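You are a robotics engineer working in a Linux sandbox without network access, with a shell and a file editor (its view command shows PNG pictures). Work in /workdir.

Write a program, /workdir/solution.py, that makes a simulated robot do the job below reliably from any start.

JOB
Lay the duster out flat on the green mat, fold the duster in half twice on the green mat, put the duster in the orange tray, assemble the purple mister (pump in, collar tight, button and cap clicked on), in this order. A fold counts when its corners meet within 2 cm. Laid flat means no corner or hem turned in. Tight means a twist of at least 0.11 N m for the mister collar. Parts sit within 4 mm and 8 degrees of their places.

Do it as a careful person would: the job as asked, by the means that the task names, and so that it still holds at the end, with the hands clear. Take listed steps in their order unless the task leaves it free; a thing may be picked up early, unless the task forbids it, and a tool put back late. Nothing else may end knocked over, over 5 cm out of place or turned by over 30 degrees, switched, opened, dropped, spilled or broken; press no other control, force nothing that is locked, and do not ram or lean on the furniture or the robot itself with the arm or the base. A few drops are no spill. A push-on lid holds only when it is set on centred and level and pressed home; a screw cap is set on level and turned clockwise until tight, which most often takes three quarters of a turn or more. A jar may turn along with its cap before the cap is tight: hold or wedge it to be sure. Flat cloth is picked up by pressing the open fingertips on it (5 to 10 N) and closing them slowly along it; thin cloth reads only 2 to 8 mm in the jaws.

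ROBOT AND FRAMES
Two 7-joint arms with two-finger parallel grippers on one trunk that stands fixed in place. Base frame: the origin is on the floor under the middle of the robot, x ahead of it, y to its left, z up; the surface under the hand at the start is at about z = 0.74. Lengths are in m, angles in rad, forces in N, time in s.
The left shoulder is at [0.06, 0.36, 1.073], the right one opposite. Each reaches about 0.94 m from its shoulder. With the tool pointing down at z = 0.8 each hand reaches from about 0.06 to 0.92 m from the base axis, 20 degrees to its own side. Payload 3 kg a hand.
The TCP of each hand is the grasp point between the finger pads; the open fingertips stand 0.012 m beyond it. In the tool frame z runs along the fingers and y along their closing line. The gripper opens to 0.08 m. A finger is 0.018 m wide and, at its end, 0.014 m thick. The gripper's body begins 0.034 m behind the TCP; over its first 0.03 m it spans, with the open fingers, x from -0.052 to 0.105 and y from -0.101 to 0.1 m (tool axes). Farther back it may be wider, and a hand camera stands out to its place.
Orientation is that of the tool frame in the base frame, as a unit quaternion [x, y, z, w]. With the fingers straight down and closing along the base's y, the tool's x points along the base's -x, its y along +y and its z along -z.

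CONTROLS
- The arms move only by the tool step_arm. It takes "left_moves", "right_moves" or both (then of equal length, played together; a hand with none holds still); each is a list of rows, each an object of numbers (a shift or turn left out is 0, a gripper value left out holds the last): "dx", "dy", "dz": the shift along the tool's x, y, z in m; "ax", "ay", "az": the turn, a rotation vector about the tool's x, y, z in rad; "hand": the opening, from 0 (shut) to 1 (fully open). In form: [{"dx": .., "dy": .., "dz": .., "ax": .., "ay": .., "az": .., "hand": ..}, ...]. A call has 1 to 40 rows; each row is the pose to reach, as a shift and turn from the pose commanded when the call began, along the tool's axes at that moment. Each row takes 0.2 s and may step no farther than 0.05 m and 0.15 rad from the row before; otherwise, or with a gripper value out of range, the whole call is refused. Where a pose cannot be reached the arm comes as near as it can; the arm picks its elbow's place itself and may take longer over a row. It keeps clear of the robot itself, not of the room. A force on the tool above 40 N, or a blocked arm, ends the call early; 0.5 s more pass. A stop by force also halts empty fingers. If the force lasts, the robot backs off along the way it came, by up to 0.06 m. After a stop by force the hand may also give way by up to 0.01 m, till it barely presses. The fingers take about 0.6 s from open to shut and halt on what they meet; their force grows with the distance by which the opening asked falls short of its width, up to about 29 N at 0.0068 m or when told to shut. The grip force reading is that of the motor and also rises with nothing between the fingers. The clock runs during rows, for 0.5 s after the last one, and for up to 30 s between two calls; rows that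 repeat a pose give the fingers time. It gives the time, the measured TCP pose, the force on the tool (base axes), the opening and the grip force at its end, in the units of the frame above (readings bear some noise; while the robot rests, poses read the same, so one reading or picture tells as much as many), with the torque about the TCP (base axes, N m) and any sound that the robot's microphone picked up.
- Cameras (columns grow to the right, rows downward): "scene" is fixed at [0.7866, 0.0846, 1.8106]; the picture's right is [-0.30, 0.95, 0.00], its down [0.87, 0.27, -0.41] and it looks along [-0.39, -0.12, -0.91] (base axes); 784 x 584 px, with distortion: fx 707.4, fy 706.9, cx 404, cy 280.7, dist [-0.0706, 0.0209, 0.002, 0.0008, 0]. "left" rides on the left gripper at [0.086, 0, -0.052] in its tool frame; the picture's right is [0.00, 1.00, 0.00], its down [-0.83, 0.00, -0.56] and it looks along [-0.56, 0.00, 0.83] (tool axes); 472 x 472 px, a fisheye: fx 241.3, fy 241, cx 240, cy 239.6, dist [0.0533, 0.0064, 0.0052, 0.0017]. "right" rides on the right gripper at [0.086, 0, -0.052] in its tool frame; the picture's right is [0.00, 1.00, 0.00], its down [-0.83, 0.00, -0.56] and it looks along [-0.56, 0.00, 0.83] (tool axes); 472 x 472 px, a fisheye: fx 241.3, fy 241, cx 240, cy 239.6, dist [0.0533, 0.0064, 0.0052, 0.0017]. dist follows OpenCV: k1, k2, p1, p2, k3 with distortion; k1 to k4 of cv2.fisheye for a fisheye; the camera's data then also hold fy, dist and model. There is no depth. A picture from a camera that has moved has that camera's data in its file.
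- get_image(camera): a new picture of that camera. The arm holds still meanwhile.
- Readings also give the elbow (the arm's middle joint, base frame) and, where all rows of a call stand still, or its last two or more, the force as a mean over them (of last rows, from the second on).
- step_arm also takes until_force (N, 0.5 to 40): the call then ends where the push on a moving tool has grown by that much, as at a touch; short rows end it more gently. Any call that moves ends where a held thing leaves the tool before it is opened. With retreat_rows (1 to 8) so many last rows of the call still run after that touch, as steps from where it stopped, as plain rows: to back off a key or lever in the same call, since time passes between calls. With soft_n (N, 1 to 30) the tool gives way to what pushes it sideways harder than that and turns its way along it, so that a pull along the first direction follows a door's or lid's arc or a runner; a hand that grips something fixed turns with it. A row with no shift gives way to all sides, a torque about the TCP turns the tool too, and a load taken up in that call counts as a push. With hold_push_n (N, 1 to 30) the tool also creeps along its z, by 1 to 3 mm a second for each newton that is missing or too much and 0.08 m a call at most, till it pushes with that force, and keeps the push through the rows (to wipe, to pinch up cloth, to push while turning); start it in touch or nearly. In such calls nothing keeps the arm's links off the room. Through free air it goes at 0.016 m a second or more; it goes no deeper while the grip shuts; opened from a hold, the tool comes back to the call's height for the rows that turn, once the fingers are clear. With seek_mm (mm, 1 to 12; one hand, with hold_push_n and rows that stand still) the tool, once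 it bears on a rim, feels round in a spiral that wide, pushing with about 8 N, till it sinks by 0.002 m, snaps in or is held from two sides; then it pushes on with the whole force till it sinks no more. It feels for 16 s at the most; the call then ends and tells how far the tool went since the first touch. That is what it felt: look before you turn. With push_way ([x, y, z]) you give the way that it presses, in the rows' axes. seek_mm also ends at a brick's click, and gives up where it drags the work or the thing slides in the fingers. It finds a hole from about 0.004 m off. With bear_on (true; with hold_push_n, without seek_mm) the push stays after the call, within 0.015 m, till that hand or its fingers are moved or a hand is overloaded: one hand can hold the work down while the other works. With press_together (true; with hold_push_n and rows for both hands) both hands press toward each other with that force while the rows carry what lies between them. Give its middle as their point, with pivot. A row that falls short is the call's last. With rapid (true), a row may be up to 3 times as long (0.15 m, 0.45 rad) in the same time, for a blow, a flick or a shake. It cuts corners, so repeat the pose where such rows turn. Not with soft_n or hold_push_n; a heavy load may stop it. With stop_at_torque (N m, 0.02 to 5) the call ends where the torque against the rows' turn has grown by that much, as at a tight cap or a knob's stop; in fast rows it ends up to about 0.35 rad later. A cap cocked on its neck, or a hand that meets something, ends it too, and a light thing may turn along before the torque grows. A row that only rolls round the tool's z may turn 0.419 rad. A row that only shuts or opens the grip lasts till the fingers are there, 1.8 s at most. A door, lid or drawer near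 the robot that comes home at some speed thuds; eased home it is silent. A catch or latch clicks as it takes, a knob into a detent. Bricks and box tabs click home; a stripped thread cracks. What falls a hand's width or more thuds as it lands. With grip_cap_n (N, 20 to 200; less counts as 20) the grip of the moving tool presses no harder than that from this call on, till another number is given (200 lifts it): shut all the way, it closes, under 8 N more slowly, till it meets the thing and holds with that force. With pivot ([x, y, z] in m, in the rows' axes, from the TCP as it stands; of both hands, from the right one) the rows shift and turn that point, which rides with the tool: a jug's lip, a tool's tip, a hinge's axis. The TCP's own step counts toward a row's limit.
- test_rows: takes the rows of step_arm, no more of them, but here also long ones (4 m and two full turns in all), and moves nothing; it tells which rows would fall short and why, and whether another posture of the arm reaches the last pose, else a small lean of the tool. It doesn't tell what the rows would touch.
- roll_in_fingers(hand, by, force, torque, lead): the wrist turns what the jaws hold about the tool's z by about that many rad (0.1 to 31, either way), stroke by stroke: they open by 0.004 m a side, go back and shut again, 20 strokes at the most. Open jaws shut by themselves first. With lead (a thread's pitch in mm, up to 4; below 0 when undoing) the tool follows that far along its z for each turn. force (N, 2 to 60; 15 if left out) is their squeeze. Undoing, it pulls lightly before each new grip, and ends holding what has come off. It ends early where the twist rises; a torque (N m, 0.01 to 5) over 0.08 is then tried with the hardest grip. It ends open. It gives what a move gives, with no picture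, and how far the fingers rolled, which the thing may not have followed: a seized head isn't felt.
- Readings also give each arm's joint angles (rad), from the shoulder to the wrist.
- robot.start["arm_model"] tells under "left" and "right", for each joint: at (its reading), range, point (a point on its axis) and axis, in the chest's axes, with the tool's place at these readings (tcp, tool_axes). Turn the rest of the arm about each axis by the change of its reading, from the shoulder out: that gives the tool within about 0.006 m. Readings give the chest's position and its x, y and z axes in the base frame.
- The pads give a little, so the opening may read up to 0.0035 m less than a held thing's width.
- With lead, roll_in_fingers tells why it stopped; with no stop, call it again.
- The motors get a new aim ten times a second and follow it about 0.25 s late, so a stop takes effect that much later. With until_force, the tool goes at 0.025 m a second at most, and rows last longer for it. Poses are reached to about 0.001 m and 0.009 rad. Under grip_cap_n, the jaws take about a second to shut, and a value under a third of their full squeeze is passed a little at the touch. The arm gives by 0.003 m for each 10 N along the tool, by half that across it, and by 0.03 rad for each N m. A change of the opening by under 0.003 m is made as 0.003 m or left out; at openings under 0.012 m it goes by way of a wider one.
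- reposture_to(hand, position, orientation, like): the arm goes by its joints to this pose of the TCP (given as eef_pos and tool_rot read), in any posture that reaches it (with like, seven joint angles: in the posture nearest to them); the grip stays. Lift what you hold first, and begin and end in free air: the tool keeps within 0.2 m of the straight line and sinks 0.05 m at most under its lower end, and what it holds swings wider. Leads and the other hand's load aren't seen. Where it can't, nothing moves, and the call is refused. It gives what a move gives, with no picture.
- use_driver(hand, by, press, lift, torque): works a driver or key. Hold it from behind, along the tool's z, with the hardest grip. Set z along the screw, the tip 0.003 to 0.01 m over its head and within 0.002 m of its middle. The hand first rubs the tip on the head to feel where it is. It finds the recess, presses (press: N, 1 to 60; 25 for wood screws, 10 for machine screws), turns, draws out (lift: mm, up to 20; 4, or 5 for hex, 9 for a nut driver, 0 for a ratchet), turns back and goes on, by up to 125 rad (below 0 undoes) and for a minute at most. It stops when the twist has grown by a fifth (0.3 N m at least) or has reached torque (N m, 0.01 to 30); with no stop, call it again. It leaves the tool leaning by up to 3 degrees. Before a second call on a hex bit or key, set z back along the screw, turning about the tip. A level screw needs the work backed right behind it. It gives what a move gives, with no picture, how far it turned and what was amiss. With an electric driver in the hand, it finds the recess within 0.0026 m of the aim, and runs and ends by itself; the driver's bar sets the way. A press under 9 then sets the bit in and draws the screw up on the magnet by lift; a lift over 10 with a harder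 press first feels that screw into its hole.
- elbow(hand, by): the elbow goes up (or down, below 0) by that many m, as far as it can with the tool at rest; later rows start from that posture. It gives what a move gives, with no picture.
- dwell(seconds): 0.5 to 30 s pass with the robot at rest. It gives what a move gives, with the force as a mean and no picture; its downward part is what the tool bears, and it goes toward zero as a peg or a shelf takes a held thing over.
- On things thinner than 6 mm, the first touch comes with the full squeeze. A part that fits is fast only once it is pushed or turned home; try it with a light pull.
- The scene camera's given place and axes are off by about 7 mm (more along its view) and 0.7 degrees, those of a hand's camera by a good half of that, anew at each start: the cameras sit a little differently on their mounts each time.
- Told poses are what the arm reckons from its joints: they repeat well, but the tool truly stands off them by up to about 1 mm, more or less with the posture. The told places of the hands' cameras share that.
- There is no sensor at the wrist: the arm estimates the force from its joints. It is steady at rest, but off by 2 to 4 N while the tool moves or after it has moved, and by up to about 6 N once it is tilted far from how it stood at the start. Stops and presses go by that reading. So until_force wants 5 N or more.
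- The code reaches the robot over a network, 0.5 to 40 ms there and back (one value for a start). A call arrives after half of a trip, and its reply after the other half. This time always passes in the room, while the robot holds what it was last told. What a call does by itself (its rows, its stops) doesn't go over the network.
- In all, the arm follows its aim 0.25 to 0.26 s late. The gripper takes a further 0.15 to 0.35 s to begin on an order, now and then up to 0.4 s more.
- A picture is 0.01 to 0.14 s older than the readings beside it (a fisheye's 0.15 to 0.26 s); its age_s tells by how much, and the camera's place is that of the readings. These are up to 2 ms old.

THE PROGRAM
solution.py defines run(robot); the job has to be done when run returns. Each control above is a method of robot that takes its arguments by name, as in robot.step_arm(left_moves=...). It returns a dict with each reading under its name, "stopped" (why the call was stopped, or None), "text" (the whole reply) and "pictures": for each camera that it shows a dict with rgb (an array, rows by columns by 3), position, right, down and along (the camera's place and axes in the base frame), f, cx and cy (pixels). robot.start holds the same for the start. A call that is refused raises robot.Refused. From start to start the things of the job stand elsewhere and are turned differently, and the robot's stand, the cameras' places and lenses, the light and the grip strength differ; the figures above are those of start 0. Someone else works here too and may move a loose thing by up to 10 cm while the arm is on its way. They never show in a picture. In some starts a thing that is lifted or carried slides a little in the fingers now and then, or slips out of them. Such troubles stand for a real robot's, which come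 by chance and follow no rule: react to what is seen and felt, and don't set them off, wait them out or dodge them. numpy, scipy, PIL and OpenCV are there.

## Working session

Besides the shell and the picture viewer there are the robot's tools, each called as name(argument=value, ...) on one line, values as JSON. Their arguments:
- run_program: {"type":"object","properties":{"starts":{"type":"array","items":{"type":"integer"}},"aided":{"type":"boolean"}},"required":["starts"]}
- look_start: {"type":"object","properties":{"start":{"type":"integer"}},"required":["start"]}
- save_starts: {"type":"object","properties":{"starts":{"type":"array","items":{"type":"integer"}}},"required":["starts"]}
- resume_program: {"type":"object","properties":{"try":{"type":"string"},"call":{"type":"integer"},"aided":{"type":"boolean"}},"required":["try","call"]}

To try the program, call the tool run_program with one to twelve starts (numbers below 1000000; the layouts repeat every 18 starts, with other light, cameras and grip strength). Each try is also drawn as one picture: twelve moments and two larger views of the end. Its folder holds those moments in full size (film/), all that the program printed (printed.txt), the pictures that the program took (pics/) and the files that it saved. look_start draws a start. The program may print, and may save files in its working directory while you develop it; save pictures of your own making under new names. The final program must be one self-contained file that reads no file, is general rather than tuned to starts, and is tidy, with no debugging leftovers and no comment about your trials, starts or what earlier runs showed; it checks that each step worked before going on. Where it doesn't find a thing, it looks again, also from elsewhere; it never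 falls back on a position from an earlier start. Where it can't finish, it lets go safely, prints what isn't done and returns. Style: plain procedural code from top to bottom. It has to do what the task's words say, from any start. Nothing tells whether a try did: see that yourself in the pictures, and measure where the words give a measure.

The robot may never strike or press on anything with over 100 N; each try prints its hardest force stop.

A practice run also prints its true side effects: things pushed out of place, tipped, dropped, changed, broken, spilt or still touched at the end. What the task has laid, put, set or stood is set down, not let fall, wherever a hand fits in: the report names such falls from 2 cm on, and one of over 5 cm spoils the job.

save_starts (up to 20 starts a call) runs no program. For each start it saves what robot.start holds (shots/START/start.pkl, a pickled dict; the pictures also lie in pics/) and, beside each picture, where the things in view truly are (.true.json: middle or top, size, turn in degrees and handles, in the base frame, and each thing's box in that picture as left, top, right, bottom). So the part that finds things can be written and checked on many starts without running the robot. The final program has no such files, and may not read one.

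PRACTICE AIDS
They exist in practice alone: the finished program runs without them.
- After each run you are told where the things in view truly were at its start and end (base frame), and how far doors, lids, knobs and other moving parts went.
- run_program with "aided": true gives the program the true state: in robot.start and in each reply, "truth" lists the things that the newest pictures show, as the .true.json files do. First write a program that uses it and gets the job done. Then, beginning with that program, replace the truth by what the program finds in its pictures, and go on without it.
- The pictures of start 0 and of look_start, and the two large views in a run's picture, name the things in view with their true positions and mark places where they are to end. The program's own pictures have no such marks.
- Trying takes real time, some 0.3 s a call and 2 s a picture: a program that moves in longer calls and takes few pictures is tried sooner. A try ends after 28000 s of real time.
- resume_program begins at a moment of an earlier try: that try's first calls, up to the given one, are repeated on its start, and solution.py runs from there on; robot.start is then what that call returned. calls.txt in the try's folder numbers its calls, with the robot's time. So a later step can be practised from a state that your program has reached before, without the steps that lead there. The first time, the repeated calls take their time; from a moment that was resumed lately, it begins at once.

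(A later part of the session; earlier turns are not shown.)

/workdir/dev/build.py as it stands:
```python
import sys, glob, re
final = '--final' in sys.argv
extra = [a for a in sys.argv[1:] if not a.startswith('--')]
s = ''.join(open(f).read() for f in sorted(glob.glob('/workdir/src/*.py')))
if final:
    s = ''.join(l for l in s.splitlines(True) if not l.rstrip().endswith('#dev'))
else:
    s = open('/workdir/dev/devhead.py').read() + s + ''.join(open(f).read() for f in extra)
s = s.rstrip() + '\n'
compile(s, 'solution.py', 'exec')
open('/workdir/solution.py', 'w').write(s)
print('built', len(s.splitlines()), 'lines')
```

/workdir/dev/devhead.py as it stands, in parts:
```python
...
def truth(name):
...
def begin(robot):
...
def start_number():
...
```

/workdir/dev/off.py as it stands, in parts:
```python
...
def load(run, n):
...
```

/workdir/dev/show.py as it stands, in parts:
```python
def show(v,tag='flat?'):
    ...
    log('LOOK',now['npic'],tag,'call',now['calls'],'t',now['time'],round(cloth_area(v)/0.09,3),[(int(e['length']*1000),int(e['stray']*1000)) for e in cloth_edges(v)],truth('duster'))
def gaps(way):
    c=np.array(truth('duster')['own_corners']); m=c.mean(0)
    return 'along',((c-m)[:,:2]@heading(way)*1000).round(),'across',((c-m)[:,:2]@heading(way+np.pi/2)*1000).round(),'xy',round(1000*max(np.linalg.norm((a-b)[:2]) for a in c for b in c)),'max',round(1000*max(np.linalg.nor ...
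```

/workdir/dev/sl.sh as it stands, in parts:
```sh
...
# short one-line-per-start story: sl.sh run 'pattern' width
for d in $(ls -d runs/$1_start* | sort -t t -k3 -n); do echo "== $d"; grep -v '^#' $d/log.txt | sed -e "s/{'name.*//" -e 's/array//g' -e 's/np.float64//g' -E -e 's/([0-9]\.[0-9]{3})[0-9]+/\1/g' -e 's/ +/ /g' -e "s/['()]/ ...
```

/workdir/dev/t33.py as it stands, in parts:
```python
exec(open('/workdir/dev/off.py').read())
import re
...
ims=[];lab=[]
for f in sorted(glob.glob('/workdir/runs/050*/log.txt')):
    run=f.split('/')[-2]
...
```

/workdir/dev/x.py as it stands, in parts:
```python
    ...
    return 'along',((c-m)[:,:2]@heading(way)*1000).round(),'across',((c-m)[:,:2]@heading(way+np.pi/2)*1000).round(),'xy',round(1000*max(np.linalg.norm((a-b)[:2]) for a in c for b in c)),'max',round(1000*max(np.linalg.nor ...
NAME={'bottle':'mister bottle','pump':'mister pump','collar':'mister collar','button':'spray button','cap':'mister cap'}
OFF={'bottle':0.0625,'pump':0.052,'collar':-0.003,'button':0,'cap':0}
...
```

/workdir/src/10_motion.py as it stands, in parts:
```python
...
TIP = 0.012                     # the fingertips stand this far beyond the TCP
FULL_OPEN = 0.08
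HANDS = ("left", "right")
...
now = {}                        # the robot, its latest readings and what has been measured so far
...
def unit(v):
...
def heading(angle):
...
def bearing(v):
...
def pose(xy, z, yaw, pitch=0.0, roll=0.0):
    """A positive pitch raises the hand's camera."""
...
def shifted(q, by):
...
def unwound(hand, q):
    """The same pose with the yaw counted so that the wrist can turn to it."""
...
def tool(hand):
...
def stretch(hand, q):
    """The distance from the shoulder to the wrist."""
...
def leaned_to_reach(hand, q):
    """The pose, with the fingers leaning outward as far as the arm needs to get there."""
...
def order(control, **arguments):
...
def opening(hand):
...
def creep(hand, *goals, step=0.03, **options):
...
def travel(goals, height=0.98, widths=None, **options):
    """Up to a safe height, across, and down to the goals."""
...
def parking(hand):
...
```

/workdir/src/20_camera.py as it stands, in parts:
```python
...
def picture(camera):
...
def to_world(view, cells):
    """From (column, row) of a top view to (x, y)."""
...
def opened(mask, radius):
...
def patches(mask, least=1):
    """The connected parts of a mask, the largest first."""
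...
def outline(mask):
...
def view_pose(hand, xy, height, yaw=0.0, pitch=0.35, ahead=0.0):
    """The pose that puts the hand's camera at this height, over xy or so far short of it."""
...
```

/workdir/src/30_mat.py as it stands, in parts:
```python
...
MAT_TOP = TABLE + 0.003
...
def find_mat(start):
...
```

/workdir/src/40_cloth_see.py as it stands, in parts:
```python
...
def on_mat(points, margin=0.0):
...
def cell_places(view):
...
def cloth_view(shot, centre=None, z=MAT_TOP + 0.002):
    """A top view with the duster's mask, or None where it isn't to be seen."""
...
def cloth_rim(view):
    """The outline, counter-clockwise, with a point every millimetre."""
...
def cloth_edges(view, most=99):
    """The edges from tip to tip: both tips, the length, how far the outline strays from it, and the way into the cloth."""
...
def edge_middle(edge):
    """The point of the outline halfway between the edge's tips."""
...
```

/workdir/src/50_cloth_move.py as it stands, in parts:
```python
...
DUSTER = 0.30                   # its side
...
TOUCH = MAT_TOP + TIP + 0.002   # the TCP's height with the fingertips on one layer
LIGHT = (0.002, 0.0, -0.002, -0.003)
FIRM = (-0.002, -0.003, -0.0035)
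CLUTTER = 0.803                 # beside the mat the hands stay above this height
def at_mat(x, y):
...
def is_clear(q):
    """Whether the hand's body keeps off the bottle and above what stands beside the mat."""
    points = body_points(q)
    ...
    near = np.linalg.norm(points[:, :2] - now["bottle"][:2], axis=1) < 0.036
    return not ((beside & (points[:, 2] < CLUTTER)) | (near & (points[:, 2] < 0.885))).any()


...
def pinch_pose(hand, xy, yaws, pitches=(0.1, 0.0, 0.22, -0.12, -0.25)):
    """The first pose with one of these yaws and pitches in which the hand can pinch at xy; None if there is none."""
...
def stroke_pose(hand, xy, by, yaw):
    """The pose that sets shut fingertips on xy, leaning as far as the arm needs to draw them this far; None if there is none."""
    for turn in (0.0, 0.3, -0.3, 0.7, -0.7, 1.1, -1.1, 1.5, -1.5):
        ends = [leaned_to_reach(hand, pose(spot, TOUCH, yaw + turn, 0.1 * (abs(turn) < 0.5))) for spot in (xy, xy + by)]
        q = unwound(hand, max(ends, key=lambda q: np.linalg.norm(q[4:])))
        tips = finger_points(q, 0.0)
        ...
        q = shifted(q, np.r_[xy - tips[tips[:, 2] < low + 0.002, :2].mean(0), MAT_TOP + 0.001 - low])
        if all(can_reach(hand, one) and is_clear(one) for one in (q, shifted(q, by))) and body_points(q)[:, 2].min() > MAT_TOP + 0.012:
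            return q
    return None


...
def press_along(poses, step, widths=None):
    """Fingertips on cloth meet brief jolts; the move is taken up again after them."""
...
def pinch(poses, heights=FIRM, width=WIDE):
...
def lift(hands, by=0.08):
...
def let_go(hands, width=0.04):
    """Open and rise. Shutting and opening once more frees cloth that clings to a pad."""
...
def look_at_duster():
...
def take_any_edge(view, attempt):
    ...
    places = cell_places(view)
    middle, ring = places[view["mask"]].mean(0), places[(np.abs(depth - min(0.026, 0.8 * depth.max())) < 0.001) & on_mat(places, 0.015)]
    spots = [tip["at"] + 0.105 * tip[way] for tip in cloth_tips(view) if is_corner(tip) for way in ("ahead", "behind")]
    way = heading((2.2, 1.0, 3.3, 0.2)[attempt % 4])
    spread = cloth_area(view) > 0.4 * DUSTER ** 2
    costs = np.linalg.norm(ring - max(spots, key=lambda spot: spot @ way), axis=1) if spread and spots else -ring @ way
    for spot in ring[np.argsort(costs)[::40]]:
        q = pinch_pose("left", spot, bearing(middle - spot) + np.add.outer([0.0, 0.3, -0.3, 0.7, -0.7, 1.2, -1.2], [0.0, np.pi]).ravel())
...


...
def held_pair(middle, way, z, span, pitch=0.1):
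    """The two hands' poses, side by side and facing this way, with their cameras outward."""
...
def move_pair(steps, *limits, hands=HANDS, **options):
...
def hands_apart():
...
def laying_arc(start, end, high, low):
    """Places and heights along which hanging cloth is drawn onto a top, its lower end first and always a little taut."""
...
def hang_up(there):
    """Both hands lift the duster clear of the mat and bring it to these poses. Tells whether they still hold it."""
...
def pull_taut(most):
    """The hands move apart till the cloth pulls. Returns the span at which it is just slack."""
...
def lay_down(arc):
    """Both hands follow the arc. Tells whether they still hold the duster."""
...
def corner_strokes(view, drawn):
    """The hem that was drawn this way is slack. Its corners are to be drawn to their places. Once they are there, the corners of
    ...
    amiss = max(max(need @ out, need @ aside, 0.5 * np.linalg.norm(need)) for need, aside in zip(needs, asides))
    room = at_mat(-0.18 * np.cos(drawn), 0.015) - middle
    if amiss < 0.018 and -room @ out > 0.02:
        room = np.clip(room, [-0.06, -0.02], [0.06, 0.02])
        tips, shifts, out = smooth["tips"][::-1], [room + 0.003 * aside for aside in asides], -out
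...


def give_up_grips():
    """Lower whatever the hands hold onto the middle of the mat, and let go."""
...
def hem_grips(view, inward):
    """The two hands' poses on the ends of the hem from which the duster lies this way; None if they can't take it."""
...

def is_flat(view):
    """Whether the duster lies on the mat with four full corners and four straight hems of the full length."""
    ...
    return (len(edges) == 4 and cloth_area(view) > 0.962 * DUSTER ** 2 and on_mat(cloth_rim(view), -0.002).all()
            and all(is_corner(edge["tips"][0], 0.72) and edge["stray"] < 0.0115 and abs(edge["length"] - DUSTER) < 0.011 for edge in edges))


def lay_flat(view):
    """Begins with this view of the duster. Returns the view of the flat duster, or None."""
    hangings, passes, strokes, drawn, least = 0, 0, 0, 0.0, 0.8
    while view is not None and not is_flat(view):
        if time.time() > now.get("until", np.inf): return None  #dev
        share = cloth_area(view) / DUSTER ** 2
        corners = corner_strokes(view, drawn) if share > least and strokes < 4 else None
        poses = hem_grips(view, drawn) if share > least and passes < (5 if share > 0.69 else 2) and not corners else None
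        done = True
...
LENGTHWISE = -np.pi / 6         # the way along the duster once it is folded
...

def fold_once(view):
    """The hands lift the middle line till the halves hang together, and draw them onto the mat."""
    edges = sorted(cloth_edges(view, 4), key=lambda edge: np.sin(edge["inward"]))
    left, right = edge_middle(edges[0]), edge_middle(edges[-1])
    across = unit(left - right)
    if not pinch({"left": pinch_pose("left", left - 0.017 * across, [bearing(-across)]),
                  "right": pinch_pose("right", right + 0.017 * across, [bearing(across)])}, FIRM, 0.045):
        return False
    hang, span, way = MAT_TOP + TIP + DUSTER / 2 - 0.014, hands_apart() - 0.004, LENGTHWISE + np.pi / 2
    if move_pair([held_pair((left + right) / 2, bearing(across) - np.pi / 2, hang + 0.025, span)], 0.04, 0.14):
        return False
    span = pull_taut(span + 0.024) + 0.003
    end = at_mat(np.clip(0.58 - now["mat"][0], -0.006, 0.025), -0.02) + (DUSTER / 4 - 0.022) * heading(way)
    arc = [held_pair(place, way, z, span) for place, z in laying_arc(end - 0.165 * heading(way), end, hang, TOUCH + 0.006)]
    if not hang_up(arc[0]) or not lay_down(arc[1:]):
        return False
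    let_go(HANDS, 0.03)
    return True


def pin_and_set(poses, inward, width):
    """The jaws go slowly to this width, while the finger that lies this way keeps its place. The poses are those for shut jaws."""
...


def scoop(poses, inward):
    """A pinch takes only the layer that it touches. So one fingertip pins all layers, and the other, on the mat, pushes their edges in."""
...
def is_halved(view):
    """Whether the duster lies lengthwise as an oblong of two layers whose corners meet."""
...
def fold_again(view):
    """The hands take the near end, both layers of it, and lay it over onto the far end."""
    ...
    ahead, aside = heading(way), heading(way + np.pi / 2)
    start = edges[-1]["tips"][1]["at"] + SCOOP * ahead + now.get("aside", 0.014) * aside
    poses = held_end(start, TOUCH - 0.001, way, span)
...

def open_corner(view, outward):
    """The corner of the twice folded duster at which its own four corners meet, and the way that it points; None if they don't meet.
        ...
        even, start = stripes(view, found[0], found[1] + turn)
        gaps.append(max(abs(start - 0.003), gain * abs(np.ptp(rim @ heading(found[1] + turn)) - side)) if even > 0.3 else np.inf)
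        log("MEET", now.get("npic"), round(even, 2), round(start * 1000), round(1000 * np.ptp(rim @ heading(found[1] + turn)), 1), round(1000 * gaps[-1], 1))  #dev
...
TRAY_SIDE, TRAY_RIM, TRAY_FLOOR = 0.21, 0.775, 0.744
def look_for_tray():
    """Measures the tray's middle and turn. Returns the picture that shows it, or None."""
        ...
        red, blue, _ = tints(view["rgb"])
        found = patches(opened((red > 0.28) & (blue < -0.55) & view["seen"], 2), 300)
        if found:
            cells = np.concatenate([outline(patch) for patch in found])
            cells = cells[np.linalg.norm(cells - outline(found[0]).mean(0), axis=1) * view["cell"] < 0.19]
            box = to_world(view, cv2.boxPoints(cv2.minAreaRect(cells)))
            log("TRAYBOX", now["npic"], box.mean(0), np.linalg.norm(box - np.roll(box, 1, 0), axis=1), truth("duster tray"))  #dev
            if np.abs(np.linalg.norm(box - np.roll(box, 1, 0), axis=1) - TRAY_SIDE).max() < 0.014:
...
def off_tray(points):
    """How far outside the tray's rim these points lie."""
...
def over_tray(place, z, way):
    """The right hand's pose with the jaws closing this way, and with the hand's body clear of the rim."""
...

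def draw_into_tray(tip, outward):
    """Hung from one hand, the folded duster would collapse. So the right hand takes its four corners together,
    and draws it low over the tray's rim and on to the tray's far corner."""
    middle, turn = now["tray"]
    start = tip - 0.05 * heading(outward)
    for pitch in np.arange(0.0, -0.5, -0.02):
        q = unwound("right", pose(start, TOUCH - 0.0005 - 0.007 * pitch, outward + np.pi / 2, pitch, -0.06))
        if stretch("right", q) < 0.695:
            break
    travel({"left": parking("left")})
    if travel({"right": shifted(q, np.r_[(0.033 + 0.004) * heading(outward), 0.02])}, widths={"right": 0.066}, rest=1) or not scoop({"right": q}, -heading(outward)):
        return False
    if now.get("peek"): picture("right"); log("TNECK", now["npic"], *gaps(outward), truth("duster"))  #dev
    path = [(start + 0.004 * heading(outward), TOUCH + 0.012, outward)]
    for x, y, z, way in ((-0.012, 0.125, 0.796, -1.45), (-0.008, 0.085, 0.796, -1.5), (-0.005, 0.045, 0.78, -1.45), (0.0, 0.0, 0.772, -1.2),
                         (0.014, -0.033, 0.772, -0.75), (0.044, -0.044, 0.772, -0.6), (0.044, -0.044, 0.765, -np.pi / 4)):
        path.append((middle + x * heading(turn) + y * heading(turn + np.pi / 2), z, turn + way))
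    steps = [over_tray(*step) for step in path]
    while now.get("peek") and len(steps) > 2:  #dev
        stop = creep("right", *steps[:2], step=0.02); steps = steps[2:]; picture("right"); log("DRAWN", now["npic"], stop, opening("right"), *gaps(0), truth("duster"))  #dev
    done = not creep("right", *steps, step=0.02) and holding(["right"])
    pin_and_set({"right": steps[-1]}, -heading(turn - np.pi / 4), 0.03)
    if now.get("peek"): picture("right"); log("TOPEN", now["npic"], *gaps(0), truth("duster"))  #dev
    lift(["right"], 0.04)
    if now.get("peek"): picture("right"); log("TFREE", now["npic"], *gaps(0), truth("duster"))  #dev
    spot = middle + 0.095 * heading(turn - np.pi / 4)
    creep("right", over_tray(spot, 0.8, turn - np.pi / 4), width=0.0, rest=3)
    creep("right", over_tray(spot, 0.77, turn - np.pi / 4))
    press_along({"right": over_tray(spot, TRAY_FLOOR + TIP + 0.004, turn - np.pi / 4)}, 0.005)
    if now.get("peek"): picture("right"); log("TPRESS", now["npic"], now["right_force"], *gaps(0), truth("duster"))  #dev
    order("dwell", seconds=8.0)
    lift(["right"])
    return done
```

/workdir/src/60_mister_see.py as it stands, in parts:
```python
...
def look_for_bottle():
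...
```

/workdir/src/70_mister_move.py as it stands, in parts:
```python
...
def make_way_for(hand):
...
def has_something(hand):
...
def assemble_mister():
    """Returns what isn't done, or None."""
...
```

```bash
cd /workdir && python3 - <<'EOF'
s=open('/workdir/src/50_cloth_move.py').read()
def rep(a,b,n=1):
    global s
    assert s.count(a)>=1,a
    s=s.replace(a,b,n)
def between(a,b,new):
    global s
    i=s.index(a); j=s.index(b,i) if b else len(s); s=s[:i]+new+s[j:]
rep('''        found = patches(opened((red > 0.28) & (blue < -0.55) & view["seen"], 2), 300)
        if found:
            cells = np.concatenate([outline(patch) for patch in found])
            cells = cells[np.linalg.norm(cells - outline(found[0]).mean(0), axis=1) * view["cell"] < 0.19]
            box = to_world(view, cv2.boxPoints(cv2.minAreaRect(cells)))
''','''        orange = (red > 0.28) & (blue < -0.55) & view["seen"]
        for patch in patches(opened(ndimage.binary_fill_holes(opened(orange, 1)), 4), 1000)[:1]:
            box = to_world(view, cv2.boxPoints(cv2.minAreaRect(outline(patch))))
''')
rep('''    middle, ring = places[view["mask"]].mean(0), places[(np.abs(depth - min(0.026, 0.8 * depth.max())) < 0.001) & on_mat(places, 0.015)]
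''','''    middle, ring = places[view["mask"]].mean(0), places[np.abs(depth - min(0.026, 0.8 * depth.max())) < 0.001]
''')
rep('''    for spot in ring[np.argsort(costs)[::40]]:''','''    for spot in ring[np.argsort(costs - on_mat(ring, 0.015))[::40]]:''')
between('def fold_once','def pin_and_set','''def fold_once(view):
    """The hands lift the middle line till the halves hang together, and draw them onto the mat."""
    edges = sorted(cloth_edges(view, 4), key=lambda edge: np.sin(edge["inward"]))
    left, right = edge_middle(edges[0]), edge_middle(edges[-1])
    across, turns = unit(left - right), np.array([0.0, 0.12, -0.12, 0.24, -0.24])
    if not pinch({"left": pinch_pose("left", left - 0.017 * across, bearing(-across) + turns),
                  "right": pinch_pose("right", right + 0.017 * across, bearing(across) + turns)}, FIRM, 0.045):
        return let_go(HANDS, 0.045)
    hang, span, way = MAT_TOP + TIP + DUSTER / 2 - 0.014, hands_apart() - 0.004, LENGTHWISE + np.pi / 2
    if move_pair([held_pair((left + right) / 2, bearing(across) - np.pi / 2, hang + 0.025, span)], 0.04, 0.14):
        return give_up_grips()
    span = pull_taut(span + 0.024) + 0.003
    end = at_mat(np.clip(0.58 - now["mat"][0], -0.006, 0.025), -0.02) + (DUSTER / 4 - 0.022) * heading(way)
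    arc = [held_pair(place, way, z, span) for place, z in laying_arc(end - 0.165 * heading(way), end, hang, TOUCH + 0.006)]
    if not hang_up(arc[0]) or not lay_down(arc[1:]):
        return give_up_grips()
    return let_go(HANDS, 0.03)


''')
between('def draw_into_tray',None,'''def draw_into_tray(tip, outward):
    """Hung from one hand, the folded duster would collapse. So the right hand takes its four corners together,
    and draws it low over the tray's rim and on to the tray's far corner."""
    middle, turn = now["tray"]
    start = tip - 0.05 * heading(outward)
    for pitch in np.arange(0.0, -0.5, -0.02):
        q = unwound("right", pose(start, TOUCH - 0.0005 - 0.007 * pitch, outward + np.pi / 2, pitch, -0.06))
        if stretch("right", q) < 0.695:
            break
    if travel({"right": shifted(q, np.r_[0.037 * heading(outward), 0.02])}, widths={"right": 0.066}, rest=1):
        return lift(["right"])
    if not scoop({"right": q}, -heading(outward)):
        pin_and_set({"right": q}, -heading(outward), 0.066)
        return lift(["right"])
    if now.get("peek"): picture("right"); log("TNECK", now["npic"], *gaps(outward))  #dev
    path = [(start + 0.004 * heading(outward), TOUCH + 0.012, outward)]
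    for x, y, z, way in ((-0.012, 0.125, 0.796, -1.45), (-0.008, 0.085, 0.796, -1.5), (-0.005, 0.045, 0.78, -1.45), (0.0, 0.0, 0.772, -1.2),
                         (0.014, -0.033, 0.772, -0.75), (0.044, -0.044, 0.772, -0.6), (0.044, -0.044, 0.765, -np.pi / 4)):
        path.append((middle + x * heading(turn) + y * heading(turn + np.pi / 2), z, turn + way))
    steps = [over_tray(*step) for step in path]
    if creep("right", *steps, step=0.02):
        return give_up_grips()
    if now.get("peek"): picture("right"); log("DRAWN", now["npic"], opening("right"), *gaps(turn))  #dev
    pin_and_set({"right": steps[-1]}, -heading(turn - np.pi / 4), 0.03)
    lift(["right"], 0.04)
    if now.get("peek"): picture("right"); log("TFREE", now["npic"], *gaps(turn))  #dev
    if now.get("iron"):  #dev
        spot = middle + 0.095 * heading(turn - np.pi / 4)  #dev
        creep("right", over_tray(spot, 0.8, turn - np.pi / 4), width=0.0, rest=3)  #dev
        creep("right", over_tray(spot, 0.77, turn - np.pi / 4))  #dev
        press_along({"right": over_tray(spot, TRAY_FLOOR + TIP + 0.004, turn - np.pi / 4)}, 0.005)  #dev
        picture("right"); log("TPRESS", now["npic"], now["right_force"], *gaps(turn))  #dev
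        order("dwell", seconds=now["iron"])  #dev
    return lift(["right"])


def look_into_tray():
    """The view of the duster in or by the tray, or None."""
    make_way_for("right")
    shot = look_for_tray()
    return shot and cloth_view(shot, now["tray"][0], TRAY_FLOOR + 0.004)


def take_out_of_tray():
    view = look_into_tray()
    if view is not None:
        places = cell_places(view)
        depth = ndimage.distance_transform_edt(view["mask"]) * (off_tray(places) < -0.04)
        if depth.any():
            pinch({"right": over_tray(places.reshape(-1, 2)[np.argmax(depth)], TOUCH + 0.001, now["tray"][1] - np.pi / 2)}, LIGHT, 0.034)
            give_up_grips()


def find_duster():
    """A view of the duster on or near the mat; out of the tray it is fetched back. None if it isn't to be found."""
    view = look_at_duster()
    if view is None or on_mat(cell_places(view)[view["mask"]]).mean() < 0.35:
        take_out_of_tray()
        view = look_at_duster()
    for spot in (at_mat(0.2, 0.0), at_mat(0.0, 0.3), at_mat(0.0, -0.2)):
        view = view or cloth_view(look_from("left", view_pose("left", spot, 1.14, 0.0, 0.4)), spot)
    show(view)  #dev
    return view


def put_duster_away():
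    """Lay the duster flat, fold it twice and put it in the tray. What fails is begun again. Returns what isn't done, or None."""
    view, problem = find_duster(), None
    for _ in range(8):
        view = lay_flat(view)
        if view is None:
            return "the duster is not laid flat"
        log("RESULT flat", now["npic"], "call", now["calls"], "t", now["time"], truth("duster") and truth("duster")["lies_open"])  #dev
        fold_once(view)
        view, problem = find_duster(), "the duster is not folded"
        log("RESULT fold1", now["npic"], "call", now["calls"], view and is_halved(view), pair_gaps())  #dev
        for _ in range(2):
            if view is not None and is_halved(view):
                fold_again(view)
                view = find_duster()
                log("RESULT fold2", now["npic"], "call", now["calls"], *gaps(LENGTHWISE))  #dev
        for _ in range(2):
            corner = view and open_corner(view, LENGTHWISE - np.pi / 4)
            if corner:
                make_way_for("right")
                if look_for_tray() is None:
                    return "the tray is not to be found"
                draw_into_tray(*corner)
                view, problem = look_into_tray(), "the duster does not lie folded in the tray"
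                log("RESULT tray", now["npic"], "call", now["calls"], view and off_tray(cloth_rim(view)).max().round(3), *gaps(now["tray"][1]))  #dev
                if view and off_tray(cloth_rim(view)).max() < -0.003 and open_corner(view, now["tray"][1] - np.pi / 4):
                    return None
                view = find_duster()
    return problem
''')
open('/workdir/src/50_cloth_move.py','w').write(s)
open('/workdir/src/80_run.py','w').write('''# ---------------------------------------------------------------- the job

def do_job(start):
    """Returns what isn't done, or None."""
    if not find_mat(start):
        return "the green mat is not to be found"
    make_way_for("right")
    if look_for_tray() is None:
        return "the orange tray is not to be found"
    now["bottle"] = look_for_bottle()
    if now["bottle"] is None:
        return "the mister's bottle is not to be found"
    return put_duster_away() or assemble_mister()


def clear_hands():
    """Set down whatever is still held, and park both arms."""
    for hand in HANDS:
        if now[hand + "_finger_force"] > 8 and has_something(hand):
            creep(hand, np.r_[tool(hand)[:2], TOUCH + 0.005, tool(hand)[3:]], until_force=6)
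            let_go([hand], min(FULL_OPEN, opening(hand) + 0.02))
    for hand in HANDS:
        travel({hand: parking(hand)})


def run(robot):
    now.clear()
    now.update({name: value for name, value in robot.start.items() if name != "pictures"}, robot=robot)
    try:
        problem = do_job(robot.start)
    except robot.Refused as refusal:
        problem = "a move was refused: " + str(refusal)
    clear_hands()
    print("The job is done." if problem is None else "Not done: " + problem + ".")
''')
s=open('/workdir/dev/show.py').read()
s=s.replace("def gaps(way):\n","def gaps(way):\n    if not truth('duster'): return ('no truth',)\n")
s=s.replace("'xy',round","'z',(c[:,2]*1000-743).round(),'xy',round")
s+='''def pair_gaps():
    if not truth('duster'): return None
    c=np.array(truth('duster')['own_corners']); d=np.linalg.norm(c[:,None]-c,axis=2)+np.eye(4)
    return (d.min(1)*1000).round()
'''
open('/workdir/dev/show.py','w').write(s)
open('/workdir/dev/e50.py','w').write('''import traceback
def run(robot):
    begin(robot); k=start_number(); t0=time.time(); now['until']=t0+2400; now['peek']=1
    now['iron']=(0,1.0,8.0)[k%3]
    find_mat(robot.start); make_way_for('right'); look_for_tray(); now['bottle']=look_for_bottle()
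    try: log('RESULT duster',put_duster_away(),'call',now['calls'],'t',now['time'],round(time.time()-t0))
    except Exception: log('RESULT ERROR',traceback.format_exc())
    try: log('RESULT mister',assemble_mister(),'call',now['calls'],'t',now['time'],round(time.time()-t0))
    except Exception: log('RESULT ERROR',traceback.format_exc())
    clear_hands()
''')
EOF
cat > dev/t35.py <<'EOF'
exec(open('/workdir/dev/off.py').read())
exec(open('/workdir/dev/show.py').read())
import re
def log(*a):
    if a[0] in('MEET','TRAYBOX','STROKES'): print('   ',str(a).split("{'name'")[0].replace('np.float64','').replace('array',''))
now['npic']=0
def look_from(h,q): return P
for run,n in (('088_start9',12),('087_start9',20),('086_start9',20)):
    P=load(run,n); now['tray']=(np.array([0.7646,-0.209]),0.157)
    shot=look_for_tray(); v=shot and cloth_view(shot,now['tray'][0],TRAY_FLOOR+0.004)
    print(run,v and off_tray(cloth_rim(v)).max(),v and open_corner(v,now['tray'][1]-np.pi/4),gaps(0))
for run,n in (('084_start9',13),('085_start9',13),('086_start9',13),('087_start9',13),('088_start9',4),('089_start9',4)):
    v=cloth_view(load(run,n)); print(run,is_halved(v),open_corner(v,LENGTHWISE-np.pi/4),gaps(0)[-3:])
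    v=cloth_view(load(run,2)); print(is_halved(v),pair_gaps())
for f in sorted(glob.glob('/workdir/runs/050*/log.txt')):
    run=f.split('/')[-2]
    P=load(run,9); now.pop('tray',None); look_for_tray()
    b=[t for t in P['truth'] if t['name']=='mister bottle']; now['bottle']=np.r_[b[0]['centre'][:2],.874,0,0,1]
    drawn=0.0
    for l in open(f):
        w=l.split()
        if w and w[0]=='LOOK' and len(w)>8 and w[2]=='flat?' and float(w[7])>0.69 and run[9:] in('14','6','35','25','31'):
            v=cloth_view(load(run,int(w[1]))); print(run,w[1],w[7],is_flat(v)); 
            for d in (0,np.pi): corner_strokes(v,d)
EOF
python3 dev/t35.py | cut -c1-250
```

```text
    ('TRAYBOX', 0, ([ 0.76655948, -0.21174323]), ([0.20659843, 0.21106938, 0.2065984 , 0.21106938]), 
    ('MEET', 0, (0.62), 2, (156.4), (2.1))
    ('MEET', 0, (0.66), 1, (154.7), (3.4))
088_start9 -0.0242862942886386 (array([ 0.85468495, -0.2666033 ]), np.float64(-0.5787961811824188)) ('along', array([-5., -2.,  7.,  1.]), 'across', array([-4.,  7., -1., -3.]), 'z', array([ 5.,  2.,  8., 28.]), 'xy', 12, 'max', 28)
    ('TRAYBOX', 0, ([ 0.76534304, -0.20781359]), ([0.20685317, 0.21053414, 0.20685318, 0.21053417]), 
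    ('MEET', 0, (-3.64), 6, (176.7), inf)
    ('MEET', 0, (-11.78), 0, (189.2), inf)
087_start9 0.005940472938878991 None ('along', array([-42.,  32.,  34., -24.]), 'across', array([-12.,  51.,   4., -44.]), 'z', array([2., 5., 2., 8.]), 'xy', 110, 'max', 110)
    ('TRAYBOX', 0, ([ 0.76536541, -0.20777972]), ([0.20660746, 0.21084122, 0.20660746, 0.21084122]), 
    ('MEET', 0, (0.68), -13, (151.4), (16.3))
    ('MEET', 0, (0.64), 2, (159.8), (2.8))
086_start9 -0.022931664088014198 (array([ 0.85582132, -0.26801046]), np.float64(-0.5795299824258832)) ('along', array([ 17.,  18., -17., -20.]), 'across', array([  8.,  12., -11.,  -8.]), 'z', array([ 2.,  3.,  7., 12.]), 'xy', 43, 'max', 44)
    ('MEET', 0, (0.75), 1, (166.1), (25.3))
    ('MEET', 0, (0.83), 3, (158.9), (1.6))
084_start9 False None (27, 'max', 28)
True [3. 3. 4. 4.]
    ('MEET', 0, (0.78), 3, (156.1), (1.4))
    ('MEET', 0, (0.79), 3, (158.3), (1.0))
085_start9 False (array([ 0.71651457, -0.0475882 ]), np.float64(-1.2689969389957465)) (6, 'max', 15)
True [2. 2. 3. 3.]
    ('MEET', 0, (0.79), 2, (156.6), (2.6))
    ('MEET', 0, (0.79), 4, (157.5), (1.0))
086_start9 False (array([ 0.71824127, -0.04715529]), np.float64(-1.2689969389957465)) (2, 'max', 16)
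True [2. 2. 3. 3.]
    ('MEET', 0, (0.82), 2, (157.3), (4.4))
    ('MEET', 0, (0.77), 4, (160.1), (3.1))
087_start9 False (array([ 0.71703489, -0.05082626]), np.float64(-1.2989969389957468)) (6, 'max', 16)
True [2. 2. 4. 4.]
    ('MEET', 0, (0.77), 2, (156.5), (2.5))
    ('MEET', 0, (0.8), 3, (158.2), (0.8))
088_start9 False (array([ 0.71830328, -0.05333458]), np.float64(-1.2789969389957467)) (11, 'max', 20)
True [4. 4. 5. 5.]
    ('MEET', 0, (0.29), 13, (157.9), inf)
    ('MEET', 0, (-0.58), 2, (158.9), inf)
089_start9 False None (162, 'max', 162)
True [2. 2. 4. 4.]
    ('TRAYBOX', 0, ([ 0.64089556, -0.26526332]), ([0.20962866, 0.20570137, 0.20962864, 0.20570136]), 
    ('TRAYBOX', 0, ([ 0.79012602, -0.21852717]), ([0.208, 0.214, 0.208, 0.214]), 
050_start14 17 0.748 False
    ('STROKES', 'tug', (0.074), {'right': (None, ([0.077, 0.01 ])), 'left': (([ 0.74,  0.28,  0.76, -1.56,  0.1 ,  0.  ]), ([0.076, 0.004]))})
050_start14 18 0.748 False
    ('STROKES', 'tug', (0.073), {'right': (None, ([0.077, 0.01 ])), 'left': (([ 0.74,  0.28,  0.76, -1.56,  0.1 ,  0.  ]), ([0.076, 0.004]))})
050_start14 19 0.74 False
    ('STROKES', 'tug', (0.085), {'right': (None, ([ 0.089, -0.002])), 'left': (None, ([0.086, 0.006]))})
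    ('STROKES', 'tug', (0.085), {'left': (([ 0.6 ,  0.27,  0.76, -1.55,  0.1 ,  0.  ]), ([-0.086, -0.   ])), 'right': (([ 0.61, -0.  ,  0.76,  1.89, -0.1 , -0.03]), ([-0.089,  0.002]))})
050_start14 20 0.952 False
    ('STROKES', 'drag', (0.007), {'left': (([ 0.8 ,  0.28,  0.76, -1.55,  0.09, -0.12]), ([ 0.044, -0.004])), 'right': (None, ([ 0.045, -0.01 ]))})
050_start14 21 0.936 False
    ('STROKES', 'tug', (0.018), {'right': (None, ([ 0.022, -0.006])), 'left': (([ 0.79,  0.27,  0.76, -1.57,  0.1 ,  0.  ]), ([0.014, 0.007]))})
    ('STROKES', 'drag', (0.018), {'left': (([ 0.79,  0.27,  0.76, -1.6 ,  0.08, -0.14]), ([0.06 , 0.005])), 'right': (None, ([ 0.06 , -0.001]))})
050_start14 22 0.975 False
    ('STROKES', 'drag', (0.003), {'left': (([ 0.79,  0.27,  0.76, -1.61,  0.08, -0.14]), ([0.06 , 0.008])), 'right': (None, ([0.06 , 0.002]))})
050_start14 23 0.977 True
    ('STROKES', 'drag', (0.007), {'left': (([ 0.78,  0.27,  0.76, -1.58,  0.09, -0.1 ]), ([0.06 , 0.007])), 'right': (None, ([0.06 , 0.001]))})
    ('TRAYBOX', 0, ([ 0.68223557, -0.29841104]), ([0.206, 0.208, 0.206, 0.208]), 
    ('TRAYBOX', 0, ([ 0.72689347, -0.22425797]), ([0.21430311, 0.20823066, 0.21430311, 0.20823069]), 
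    ('TRAYBOX', 0, ([ 0.67786964, -0.10803096]), ([0.20665096, 0.21122855, 0.20665096, 0.21122855]), 
050_start25 17 0.771 False
050_start25 18 0.768 False
    ('STROKES', 'tug', (0.081), {'right': (None, ([ 0.06 , -0.017])), 'left': (([ 0.66,  0.39,  0.76, -1.58,  0.1 , -0.  ]), ([0.085, 0.001]))})
    ('STROKES', 'tug', (0.082), {'left': (([ 0.47,  0.39,  0.76, -1.49,  0.1 ,  0.01]), ([-0.085, -0.017])), 'right': (([ 0.46,  0.11,  0.76,  1.35, -0.1 ,  0.02]), ([-0.058, -0.019]))})
050_start25 19 0.838 False
    ('STROKES', 'tug', (0.076), {'left': (None, ([-0.072, -0.037])), 'right': (None, ([-0.008, -0.026]))})
    ('TRAYBOX', 0, ([ 0.7005247 , -0.11744053]), ([0.21318417, 0.20831839, 0.21318417, 0.20831836]), 
050_start31 17 0.759 False
    ('STROKES', 'tug', (0.065), {'right': (([ 0.65,  0.12,  0.76,  1.42, -0.06, -0.03]), ([ 0.039, -0.047])), 'left': (([ 0.66,  0.34,  0.76, -1.72,  0.1 , -0.01]), ([0.072, 0.012]))})
050_start31 18 0.758 False
    ('STROKES', 'tug', (0.066), {'right': (([ 0.65,  0.12,  0.76,  1.42, -0.06, -0.03]), ([ 0.038, -0.048])), 'left': (([ 0.66,  0.34,  0.76, -1.72,  0.1 , -0.02]), ([0.073, 0.011]))})
050_start31 19 0.735 False
    ('STROKES', 'tug', (0.084), {'right': (None, ([0.088, 0.016])), 'left': (([ 0.71,  0.36,  0.76, -1.55,  0.1 ,  0.  ]), ([0.075, 0.03 ]))})
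    ('STROKES', 'tug', (0.084), {'left': (([ 0.51,  0.38,  0.76, -1.59,  0.1 , -0.  ]), ([-0.074, -0.012])), 'right': (None, ([-0.088, -0.009]))})
050_start31 20 0.926 False
    ('STROKES', 'drag', (0.009), {'right': (([ 0.44,  0.1 ,  0.76,  1.57, -0.1 ,  0.  ]), ([-0.031,  0.003])), 'left': (([ 0.44,  0.36,  0.76, -1.57,  0.1 , -0.  ]), ([-0.031,  0.009]))})
    ('STROKES', 'drag', (0.009), {'left': (([ 0.71,  0.36,  0.76, -1.58,  0.1 , -0.  ]), ([0.036, 0.012])), 'right': (None, ([0.036, 0.006]))})
050_start31 21 0.96 False
    ('STROKES', 'drag', (0.006), {'right': (([ 0.43,  0.09,  0.76,  1.54, -0.1 ,  0.  ]), ([-0.026,  0.001])), 'left': (([ 0.44,  0.36,  0.76, -1.6 ,  0.1 , -0.  ]), ([-0.026,  0.007]))})
    ('STROKES', 'drag', (0.004), {'left': (([ 0.71,  0.36,  0.76, -1.58,  0.1 , -0.  ]), ([0.036, 0.012])), 'right': (None, ([0.036, 0.006]))})
050_start31 22 0.732 False
    ('STROKES', 'tug', (0.087), {'right': (None, ([0.088, 0.   ])), 'left': (([ 0.63,  0.38,  0.76, -1.58,  0.1 , -0.  ]), ([ 0.091, -0.007]))})
    ('STROKES', 'tug', (0.087), {'left': (None, ([-0.091,  0.003])), 'right': (([ 0.45,  0.1 ,  0.76,  1.57, -0.1 ,  0.  ]), ([-0.088, -0.003]))})
050_start31 23 0.733 False
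    ('STROKES', 'tug', (0.086), {'right': (None, ([0.087, 0.001])), 'left': (([ 0.63,  0.38,  0.76, -1.58,  0.1 , -0.  ]), ([ 0.09 , -0.007]))})
    ('STROKES', 'tug', (0.086), {'left': (None, ([-0.09 ,  0.004])), 'right': (([ 0.45,  0.1 ,  0.76,  1.57, -0.1 ,  0.  ]), ([-0.087, -0.002]))})
050_start31 24 0.738 False
    ('STROKES', 'tug', (0.087), {'right': (None, ([0.091, 0.009])), 'left': (([ 0.71,  0.36,  0.76, -1.56,  0.1 ,  0.  ]), ([0.082, 0.015]))})
    ('STROKES', 'tug', (0.087), {'left': (([ 0.51,  0.38,  0.76, -1.6 ,  0.1 , -0.  ]), ([-0.082, -0.005])), 'right': (([ 0.51,  0.09,  0.76,  1.85, -0.1 , -0.03]), ([-0.091, -0.   ]))})
050_start31 25 0.963 False
    ('STROKES', 'drag', (0.01), {'right': (([ 0.43,  0.1 ,  0.76,  1.58, -0.1 , -0.  ]), ([-0.024, -0.001])), 'left': (([ 0.43,  0.37,  0.76, -1.57,  0.1 ,  0.  ]), ([-0.024,  0.005]))})
    ('STROKES', 'drag', (0.01), {'left': (([ 0.71,  0.36,  0.76, -1.59,  0.1 , -0.  ]), ([0.042, 0.009])), 'right': (None, ([0.042, 0.003]))})
050_start31 26 1.0 True
    ('STROKES', 'drag', (0.004), {'left': (([ 0.7 ,  0.36,  0.76, -1.59,  0.1 , -0.  ]), ([0.042, 0.009])), 'right': (None, ([0.042, 0.003]))})
    ('TRAYBOX', 0, ([ 0.81417162, -0.16445915]), ([0.20725993, 0.21221201, 0.2072599 , 0.21221201]), 
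050_start35 17 0.693 False
050_start35 18 0.716 False
    ('TRAYBOX', 0, ([ 0.63676684, -0.1657227 ]), ([0.21191061, 0.20772151, 0.21191061, 0.20772151]), 
    ('TRAYBOX', 0, ([ 0.62251572, -0.26259403]), ([0.20993771, 0.20644214, 0.20993771, 0.20644214]), 
050_start6 23 0.706 False
050_start6 24 0.705 False
050_start6 25 0.778 False
    ('STROKES', 'tug', (0.068), {'right': (([ 0.61, -0.04,  0.76,  1.64, -0.1 , -0.01]), ([ 0.073, -0.002])), 'left': (([ 0.58,  0.24,  0.76, -1.5 ,  0.1 ,  0.01]), ([0.072, 0.004]))})
050_start6 26 0.71 False
    ('STROKES', 'tug', (0.094), {'right': (([ 0.53, -0.06,  0.76,  1.52, -0.1 ,  0.  ]), ([0.092, 0.007])), 'left': (([ 0.54,  0.23,  0.76, -1.62,  0.1 , -0.  ]), ([ 0.098, -0.006]))})
050_start6 27 0.71 False
    ('STROKES', 'tug', (0.095), {'right': (([ 0.53, -0.05,  0.76,  1.52, -0.1 ,  0.  ]), ([0.092, 0.007])), 'left': (([ 0.54,  0.23,  0.76, -1.62,  0.1 , -0.  ]), ([ 0.099, -0.006]))})
050_start6 28 0.767 False
    ('STROKES', 'tug', (0.092), {'right': (([ 0.61, -0.04,  0.76,  1.53, -0.1 ,  0.  ]), ([ 0.066, -0.023])), 'left': (([ 0.59,  0.23,  0.76, -1.61,  0.1 , -0.  ]), ([ 0.095, -0.018]))})
    ('STROKES', 'tug', (0.092), {'left': (([ 0.41,  0.23,  0.76, -1.52,  0.1 ,  0.01]), ([-0.096, -0.011])), 'right': (([ 0.4 , -0.05,  0.76,  1.62, -0.1 , -0.01]), ([-0.066, -0.007]))})
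050_start6 29 0.958 False
    ('STROKES', 'drag', (0.015), {'left': (([ 0.58,  0.23,  0.76, -1.5 ,  0.1 ,  0.01]), ([ 0.042, -0.012])), 'right': (([ 0.61, -0.04,  0.76,  1.65, -0.1 , -0.01]), ([ 0.042, -0.018]))})
050_start6 30 0.979 False
    ('STROKES', 'drag', (0.003), {'right': (([ 0.34, -0.06,  0.76,  1.65, -0.1 , -0.01]), ([-0.021,  0.005])), 'left': (None, ([-0.021,  0.011]))})
    ('STROKES', 'drag', (0.003), {'left': (([ 0.58,  0.24,  0.76, -1.5 ,  0.1 ,  0.01]), ([ 0.042, -0.012])), 'right': (([ 0.61, -0.04,  0.76,  1.65, -0.1 , -0.01]), ([ 0.042, -0.018]))})
050_start6 31 0.959 False
    ('STROKES', 'tug', (0.009), {'right': (([ 0.61, -0.04,  0.76,  1.67, -0.1 , -0.01]), ([0.009, 0.006])), 'left': (None, ([0.009, 0.014]))})
    ('STROKES', 'drag', (0.014), {'left': (([ 0.57,  0.23,  0.76, -1.47,  0.1 ,  0.01]), ([ 0.048, -0.013])), 'right': (([ 0.61, -0.04,  0.76,  1.67, -0.1 , -0.01]), ([ 0.048, -0.019]))})
    ('TRAYBOX', 0, ([ 0.76457512, -0.20991914]), ([0.20545471, 0.21106936, 0.20545471, 0.21106938]), 
```

```bash
cd /workdir && python3 - <<'EOF'
s=open('/workdir/src/50_cloth_move.py').read()
def rep(a,b,n=1):
    global s
    assert s.count(a)>=1,a
    s=s.replace(a,b,n)
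rep('''    return not ((beside & (points[:, 2] < CLUTTER)) | (near & (points[:, 2] < 0.885))).any()''',
'''    least = np.select([near, beside & (off_tray(points) < 0.035), beside], [0.885, TRAY_RIM + 0.007, CLUTTER])
    return (points[:, 2] > least).all()''')
rep('''    for turn in (0.0, 0.3, -0.3, 0.7, -0.7, 1.1, -1.1, 1.5, -1.5):
        ends = [leaned_to_reach(hand, pose(spot, TOUCH, yaw + turn, 0.1 * (abs(turn) < 0.5))) for spot in (xy, xy + by)]
''','''    ways = [(turn, pitch) for turn in np.arange(-2.2, 2.3, 0.2) for pitch in (0.0, 0.1, 0.25, 0.45)]
    for turn, pitch in sorted(ways, key=lambda way: abs(way[0]) + 2 * abs(way[1] - 0.1)):
        ends = [leaned_to_reach(hand, pose(spot, TOUCH, yaw + turn, pitch)) for spot in (xy, xy + by)]
''')
rep("for one in (q, shifted(q, by)))","for one in (q, shifted(q, by / 2), shifted(q, by)))")
rep("at_mat(-0.18 * np.cos(drawn), 0.015) - middle","at_mat(-0.18 * np.cos(drawn), 0.01) - middle")
rep("np.clip(room, [-0.06, -0.02], [0.06, 0.02])","np.clip(room, [-0.06, -0.015], [0.06, 0.015])")
rep("max(abs(start - 0.003), gain","max(start - 0.003, 2 * (0.003 - start), gain")
rep("def is_flat(view):","def is_flat(view, stray):")
rep('edge["stray"] < 0.0115 and','edge["stray"] < stray and')
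rep("    while view is not None and not is_flat(view):\n","    while view is not None:\n")
rep('''        poses = hem_grips(view, drawn) if share > least and passes''','''        if is_flat(view, 0.008 if corners else 0.0115):
            break
        poses = hem_grips(view, drawn) if share > least and passes''')
open('/workdir/src/50_cloth_move.py','w').write(s)
EOF
sed -i 's/is_flat(v))/is_flat(v,0.008))/' dev/t35.py; python3 dev/t35.py | tail -n +30 | grep -v TRAYBOX | grep -B1 "None\|'right': ((\[ 0.[78]" | cut -c1-220
```

```text
    ('MEET', 0, (-0.58), 2, (158.9), inf)
089_start9 False None (162, 'max', 162)
--
050_start14 17 0.748 False
    ('STROKES', 'tug', (0.074), {'right': (([ 0.73, -0.  ,  0.76,  0.58,  0.16, -0.38]), ([0.077, 0.01 ])), 'left': (([ 0.74,  0.28,  0.76, -1.56,  0.1 ,  0.  ]), ([0.076, 0.004]))})
050_start14 18 0.748 False
    ('STROKES', 'tug', (0.073), {'right': (([ 0.73,  0.  ,  0.76,  0.58,  0.16, -0.38]), ([0.077, 0.01 ])), 'left': (([ 0.74,  0.28,  0.76, -1.56,  0.1 ,  0.  ]), ([0.076, 0.004]))})
050_start14 19 0.74 False
    ('STROKES', 'tug', (0.085), {'right': (None, ([ 0.089, -0.002])), 'left': (None, ([0.086, 0.006]))})
--
050_start14 20 0.952 False
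    ('STROKES', 'drag', (0.007), {'left': (([ 0.8 ,  0.28,  0.76, -1.55,  0.09, -0.12]), ([ 0.044, -0.009])), 'right': (None, ([ 0.045, -0.015]))})
050_start14 21 0.936 False
    ('STROKES', 'tug', (0.018), {'right': (([ 0.79, -0.01,  0.76,  1.57,  0.04, -0.31]), ([ 0.022, -0.006])), 'left': (([ 0.79,  0.27,  0.76, -1.57,  0.1 ,  0.  ]), ([0.014, 0.007]))})
    ('STROKES', 'drag', (0.018), {'left': (([ 0.79,  0.27,  0.76, -1.6 ,  0.08, -0.14]), ([ 0.06, -0.  ])), 'right': (None, ([ 0.06 , -0.006]))})
050_start14 22 0.975 False
    ('STROKES', 'drag', (0.003), {'left': (([ 0.79,  0.27,  0.76, -1.61,  0.08, -0.14]), ([0.06 , 0.003])), 'right': (None, ([ 0.06 , -0.003]))})
050_start14 23 0.977 False
    ('STROKES', 'drag', (0.007), {'left': (([ 0.78,  0.27,  0.76, -1.58,  0.09, -0.1 ]), ([0.06 , 0.002])), 'right': (None, ([ 0.06 , -0.004]))})
--
050_start31 19 0.735 False
    ('STROKES', 'tug', (0.084), {'right': (None, ([0.088, 0.016])), 'left': (([ 0.71,  0.36,  0.76, -1.55,  0.1 ,  0.  ]), ([0.075, 0.03 ]))})
--
    ('STROKES', 'drag', (0.009), {'right': (([ 0.44,  0.1 ,  0.76,  1.57, -0.1 ,  0.  ]), ([-0.032, -0.002])), 'left': (([ 0.44,  0.36,  0.76, -1.57,  0.1 , -0.  ]), ([-0.031,  0.004]))})
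    ('STROKES', 'drag', (0.009), {'left': (([ 0.71,  0.36,  0.76, -1.58,  0.1 , -0.  ]), ([0.036, 0.007])), 'right': (([ 0.71,  0.09,  0.76,  1.56,  0.08, -0.27]), ([0.036, 0.001]))})
--
    ('STROKES', 'drag', (0.006), {'right': (([ 0.43,  0.09,  0.76,  1.54, -0.1 ,  0.  ]), ([-0.026, -0.004])), 'left': (([ 0.44,  0.36,  0.76, -1.6 ,  0.1 , -0.  ]), ([-0.026,  0.002]))})
    ('STROKES', 'drag', (0.004), {'left': (([ 0.71,  0.36,  0.76, -1.58,  0.1 , -0.  ]), ([0.036, 0.007])), 'right': (([ 0.71,  0.09,  0.76,  1.56,  0.08, -0.27]), ([0.036, 0.001]))})
--
050_start31 24 0.738 False
    ('STROKES', 'tug', (0.087), {'right': (None, ([0.091, 0.009])), 'left': (([ 0.71,  0.36,  0.76, -1.56,  0.1 ,  0.  ]), ([0.082, 0.015]))})
--
    ('STROKES', 'drag', (0.01), {'right': (([ 0.43,  0.1 ,  0.76,  1.58, -0.1 , -0.  ]), ([-0.024, -0.006])), 'left': (([ 0.43,  0.37,  0.76, -1.57,  0.1 ,  0.  ]), ([-0.024,  0.   ]))})
    ('STROKES', 'drag', (0.01), {'left': (([ 0.71,  0.36,  0.76, -1.59,  0.1 , -0.  ]), ([0.042, 0.004])), 'right': (([ 0.7 ,  0.09,  0.76,  1.55,  0.08, -0.27]), ([ 0.042, -0.002]))})
050_start31 26 1.0 False
    ('STROKES', 'drag', (0.004), {'left': (([ 0.7 ,  0.36,  0.76, -1.59,  0.1 , -0.  ]), ([0.042, 0.004])), 'right': (([ 0.7 ,  0.09,  0.76,  1.55,  0.08, -0.27]), ([ 0.042, -0.002]))})
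```

```bash
cd /workdir && sed -i 's/now.get("aside", 0.014)/0.014/; s/is_flat(view, 0.008 if/is_flat(view, 0.009 if/' src/50_cloth_move.py && cat > dev/lint.py <<'EOF'
import ast,builtins,sys
src=open('/workdir/solution.py').read(); tree=ast.parse(src)
g={}; exec(compile(src,'s','exec'),g)
used=set()
for f in tree.body:
    loc={n.id for n in ast.walk(f) if isinstance(n,ast.Name) and isinstance(n.ctx,ast.Store)}|{a.arg for n in ast.walk(f) if isinstance(n,ast.arguments) for a in n.args+n.kwonlyargs+[x for x in (n.vararg,n.kwarg) if x]}|{n.name for n in ast.walk(f) if isinstance(n,(ast.FunctionDef,ast.ExceptHandler))}
    loads={n.id for n in ast.walk(f) if isinstance(n,ast.Name) and isinstance(n.ctx,ast.Load)}
    used|=loads
    for n in loads:
        if n not in loc and n not in g and not hasattr(builtins,n): print('undefined',n,getattr(f,'name',''))
    if isinstance(f,ast.FunctionDef):
        sh=[n for n in loc if n in g and n!=f.name and callable(g[n])]
        if sh: print('shadows',f.name,sh)
        un=[n for n in loc-loads if n not in(f.name,'_')]
        if un: print('unused local',f.name,un)
print('unused',[n for n in g if n not in used and not n.startswith('__')])
names=[f.name for f in tree.body if isinstance(f,ast.FunctionDef)]
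print('twice',{n for n in names if names.count(n)>1}); print('longest',max(map(len,src.split('\n'))),'lines',src.count('\n'))
EOF
python3 dev/build.py --final && python3 dev/lint.py; cat dev/show.py dev/mh.py dev/e50.py > dev/x.py; python3 dev/build.py dev/x.py; python3 dev/lint.py | grep undefined
```

```text
built 1944 lines
shadows pose_of ['swing']
unused local swing ['error']
shadows cloth_rim ['run']
shadows cloth_tips ['run']
shadows silhouette ['run']
unused local look_at_held ['share']
unused local set_on ['share']
unused []
twice set()
longest 166 lines 1944
built 2089 lines
undefined glob get_cream
```

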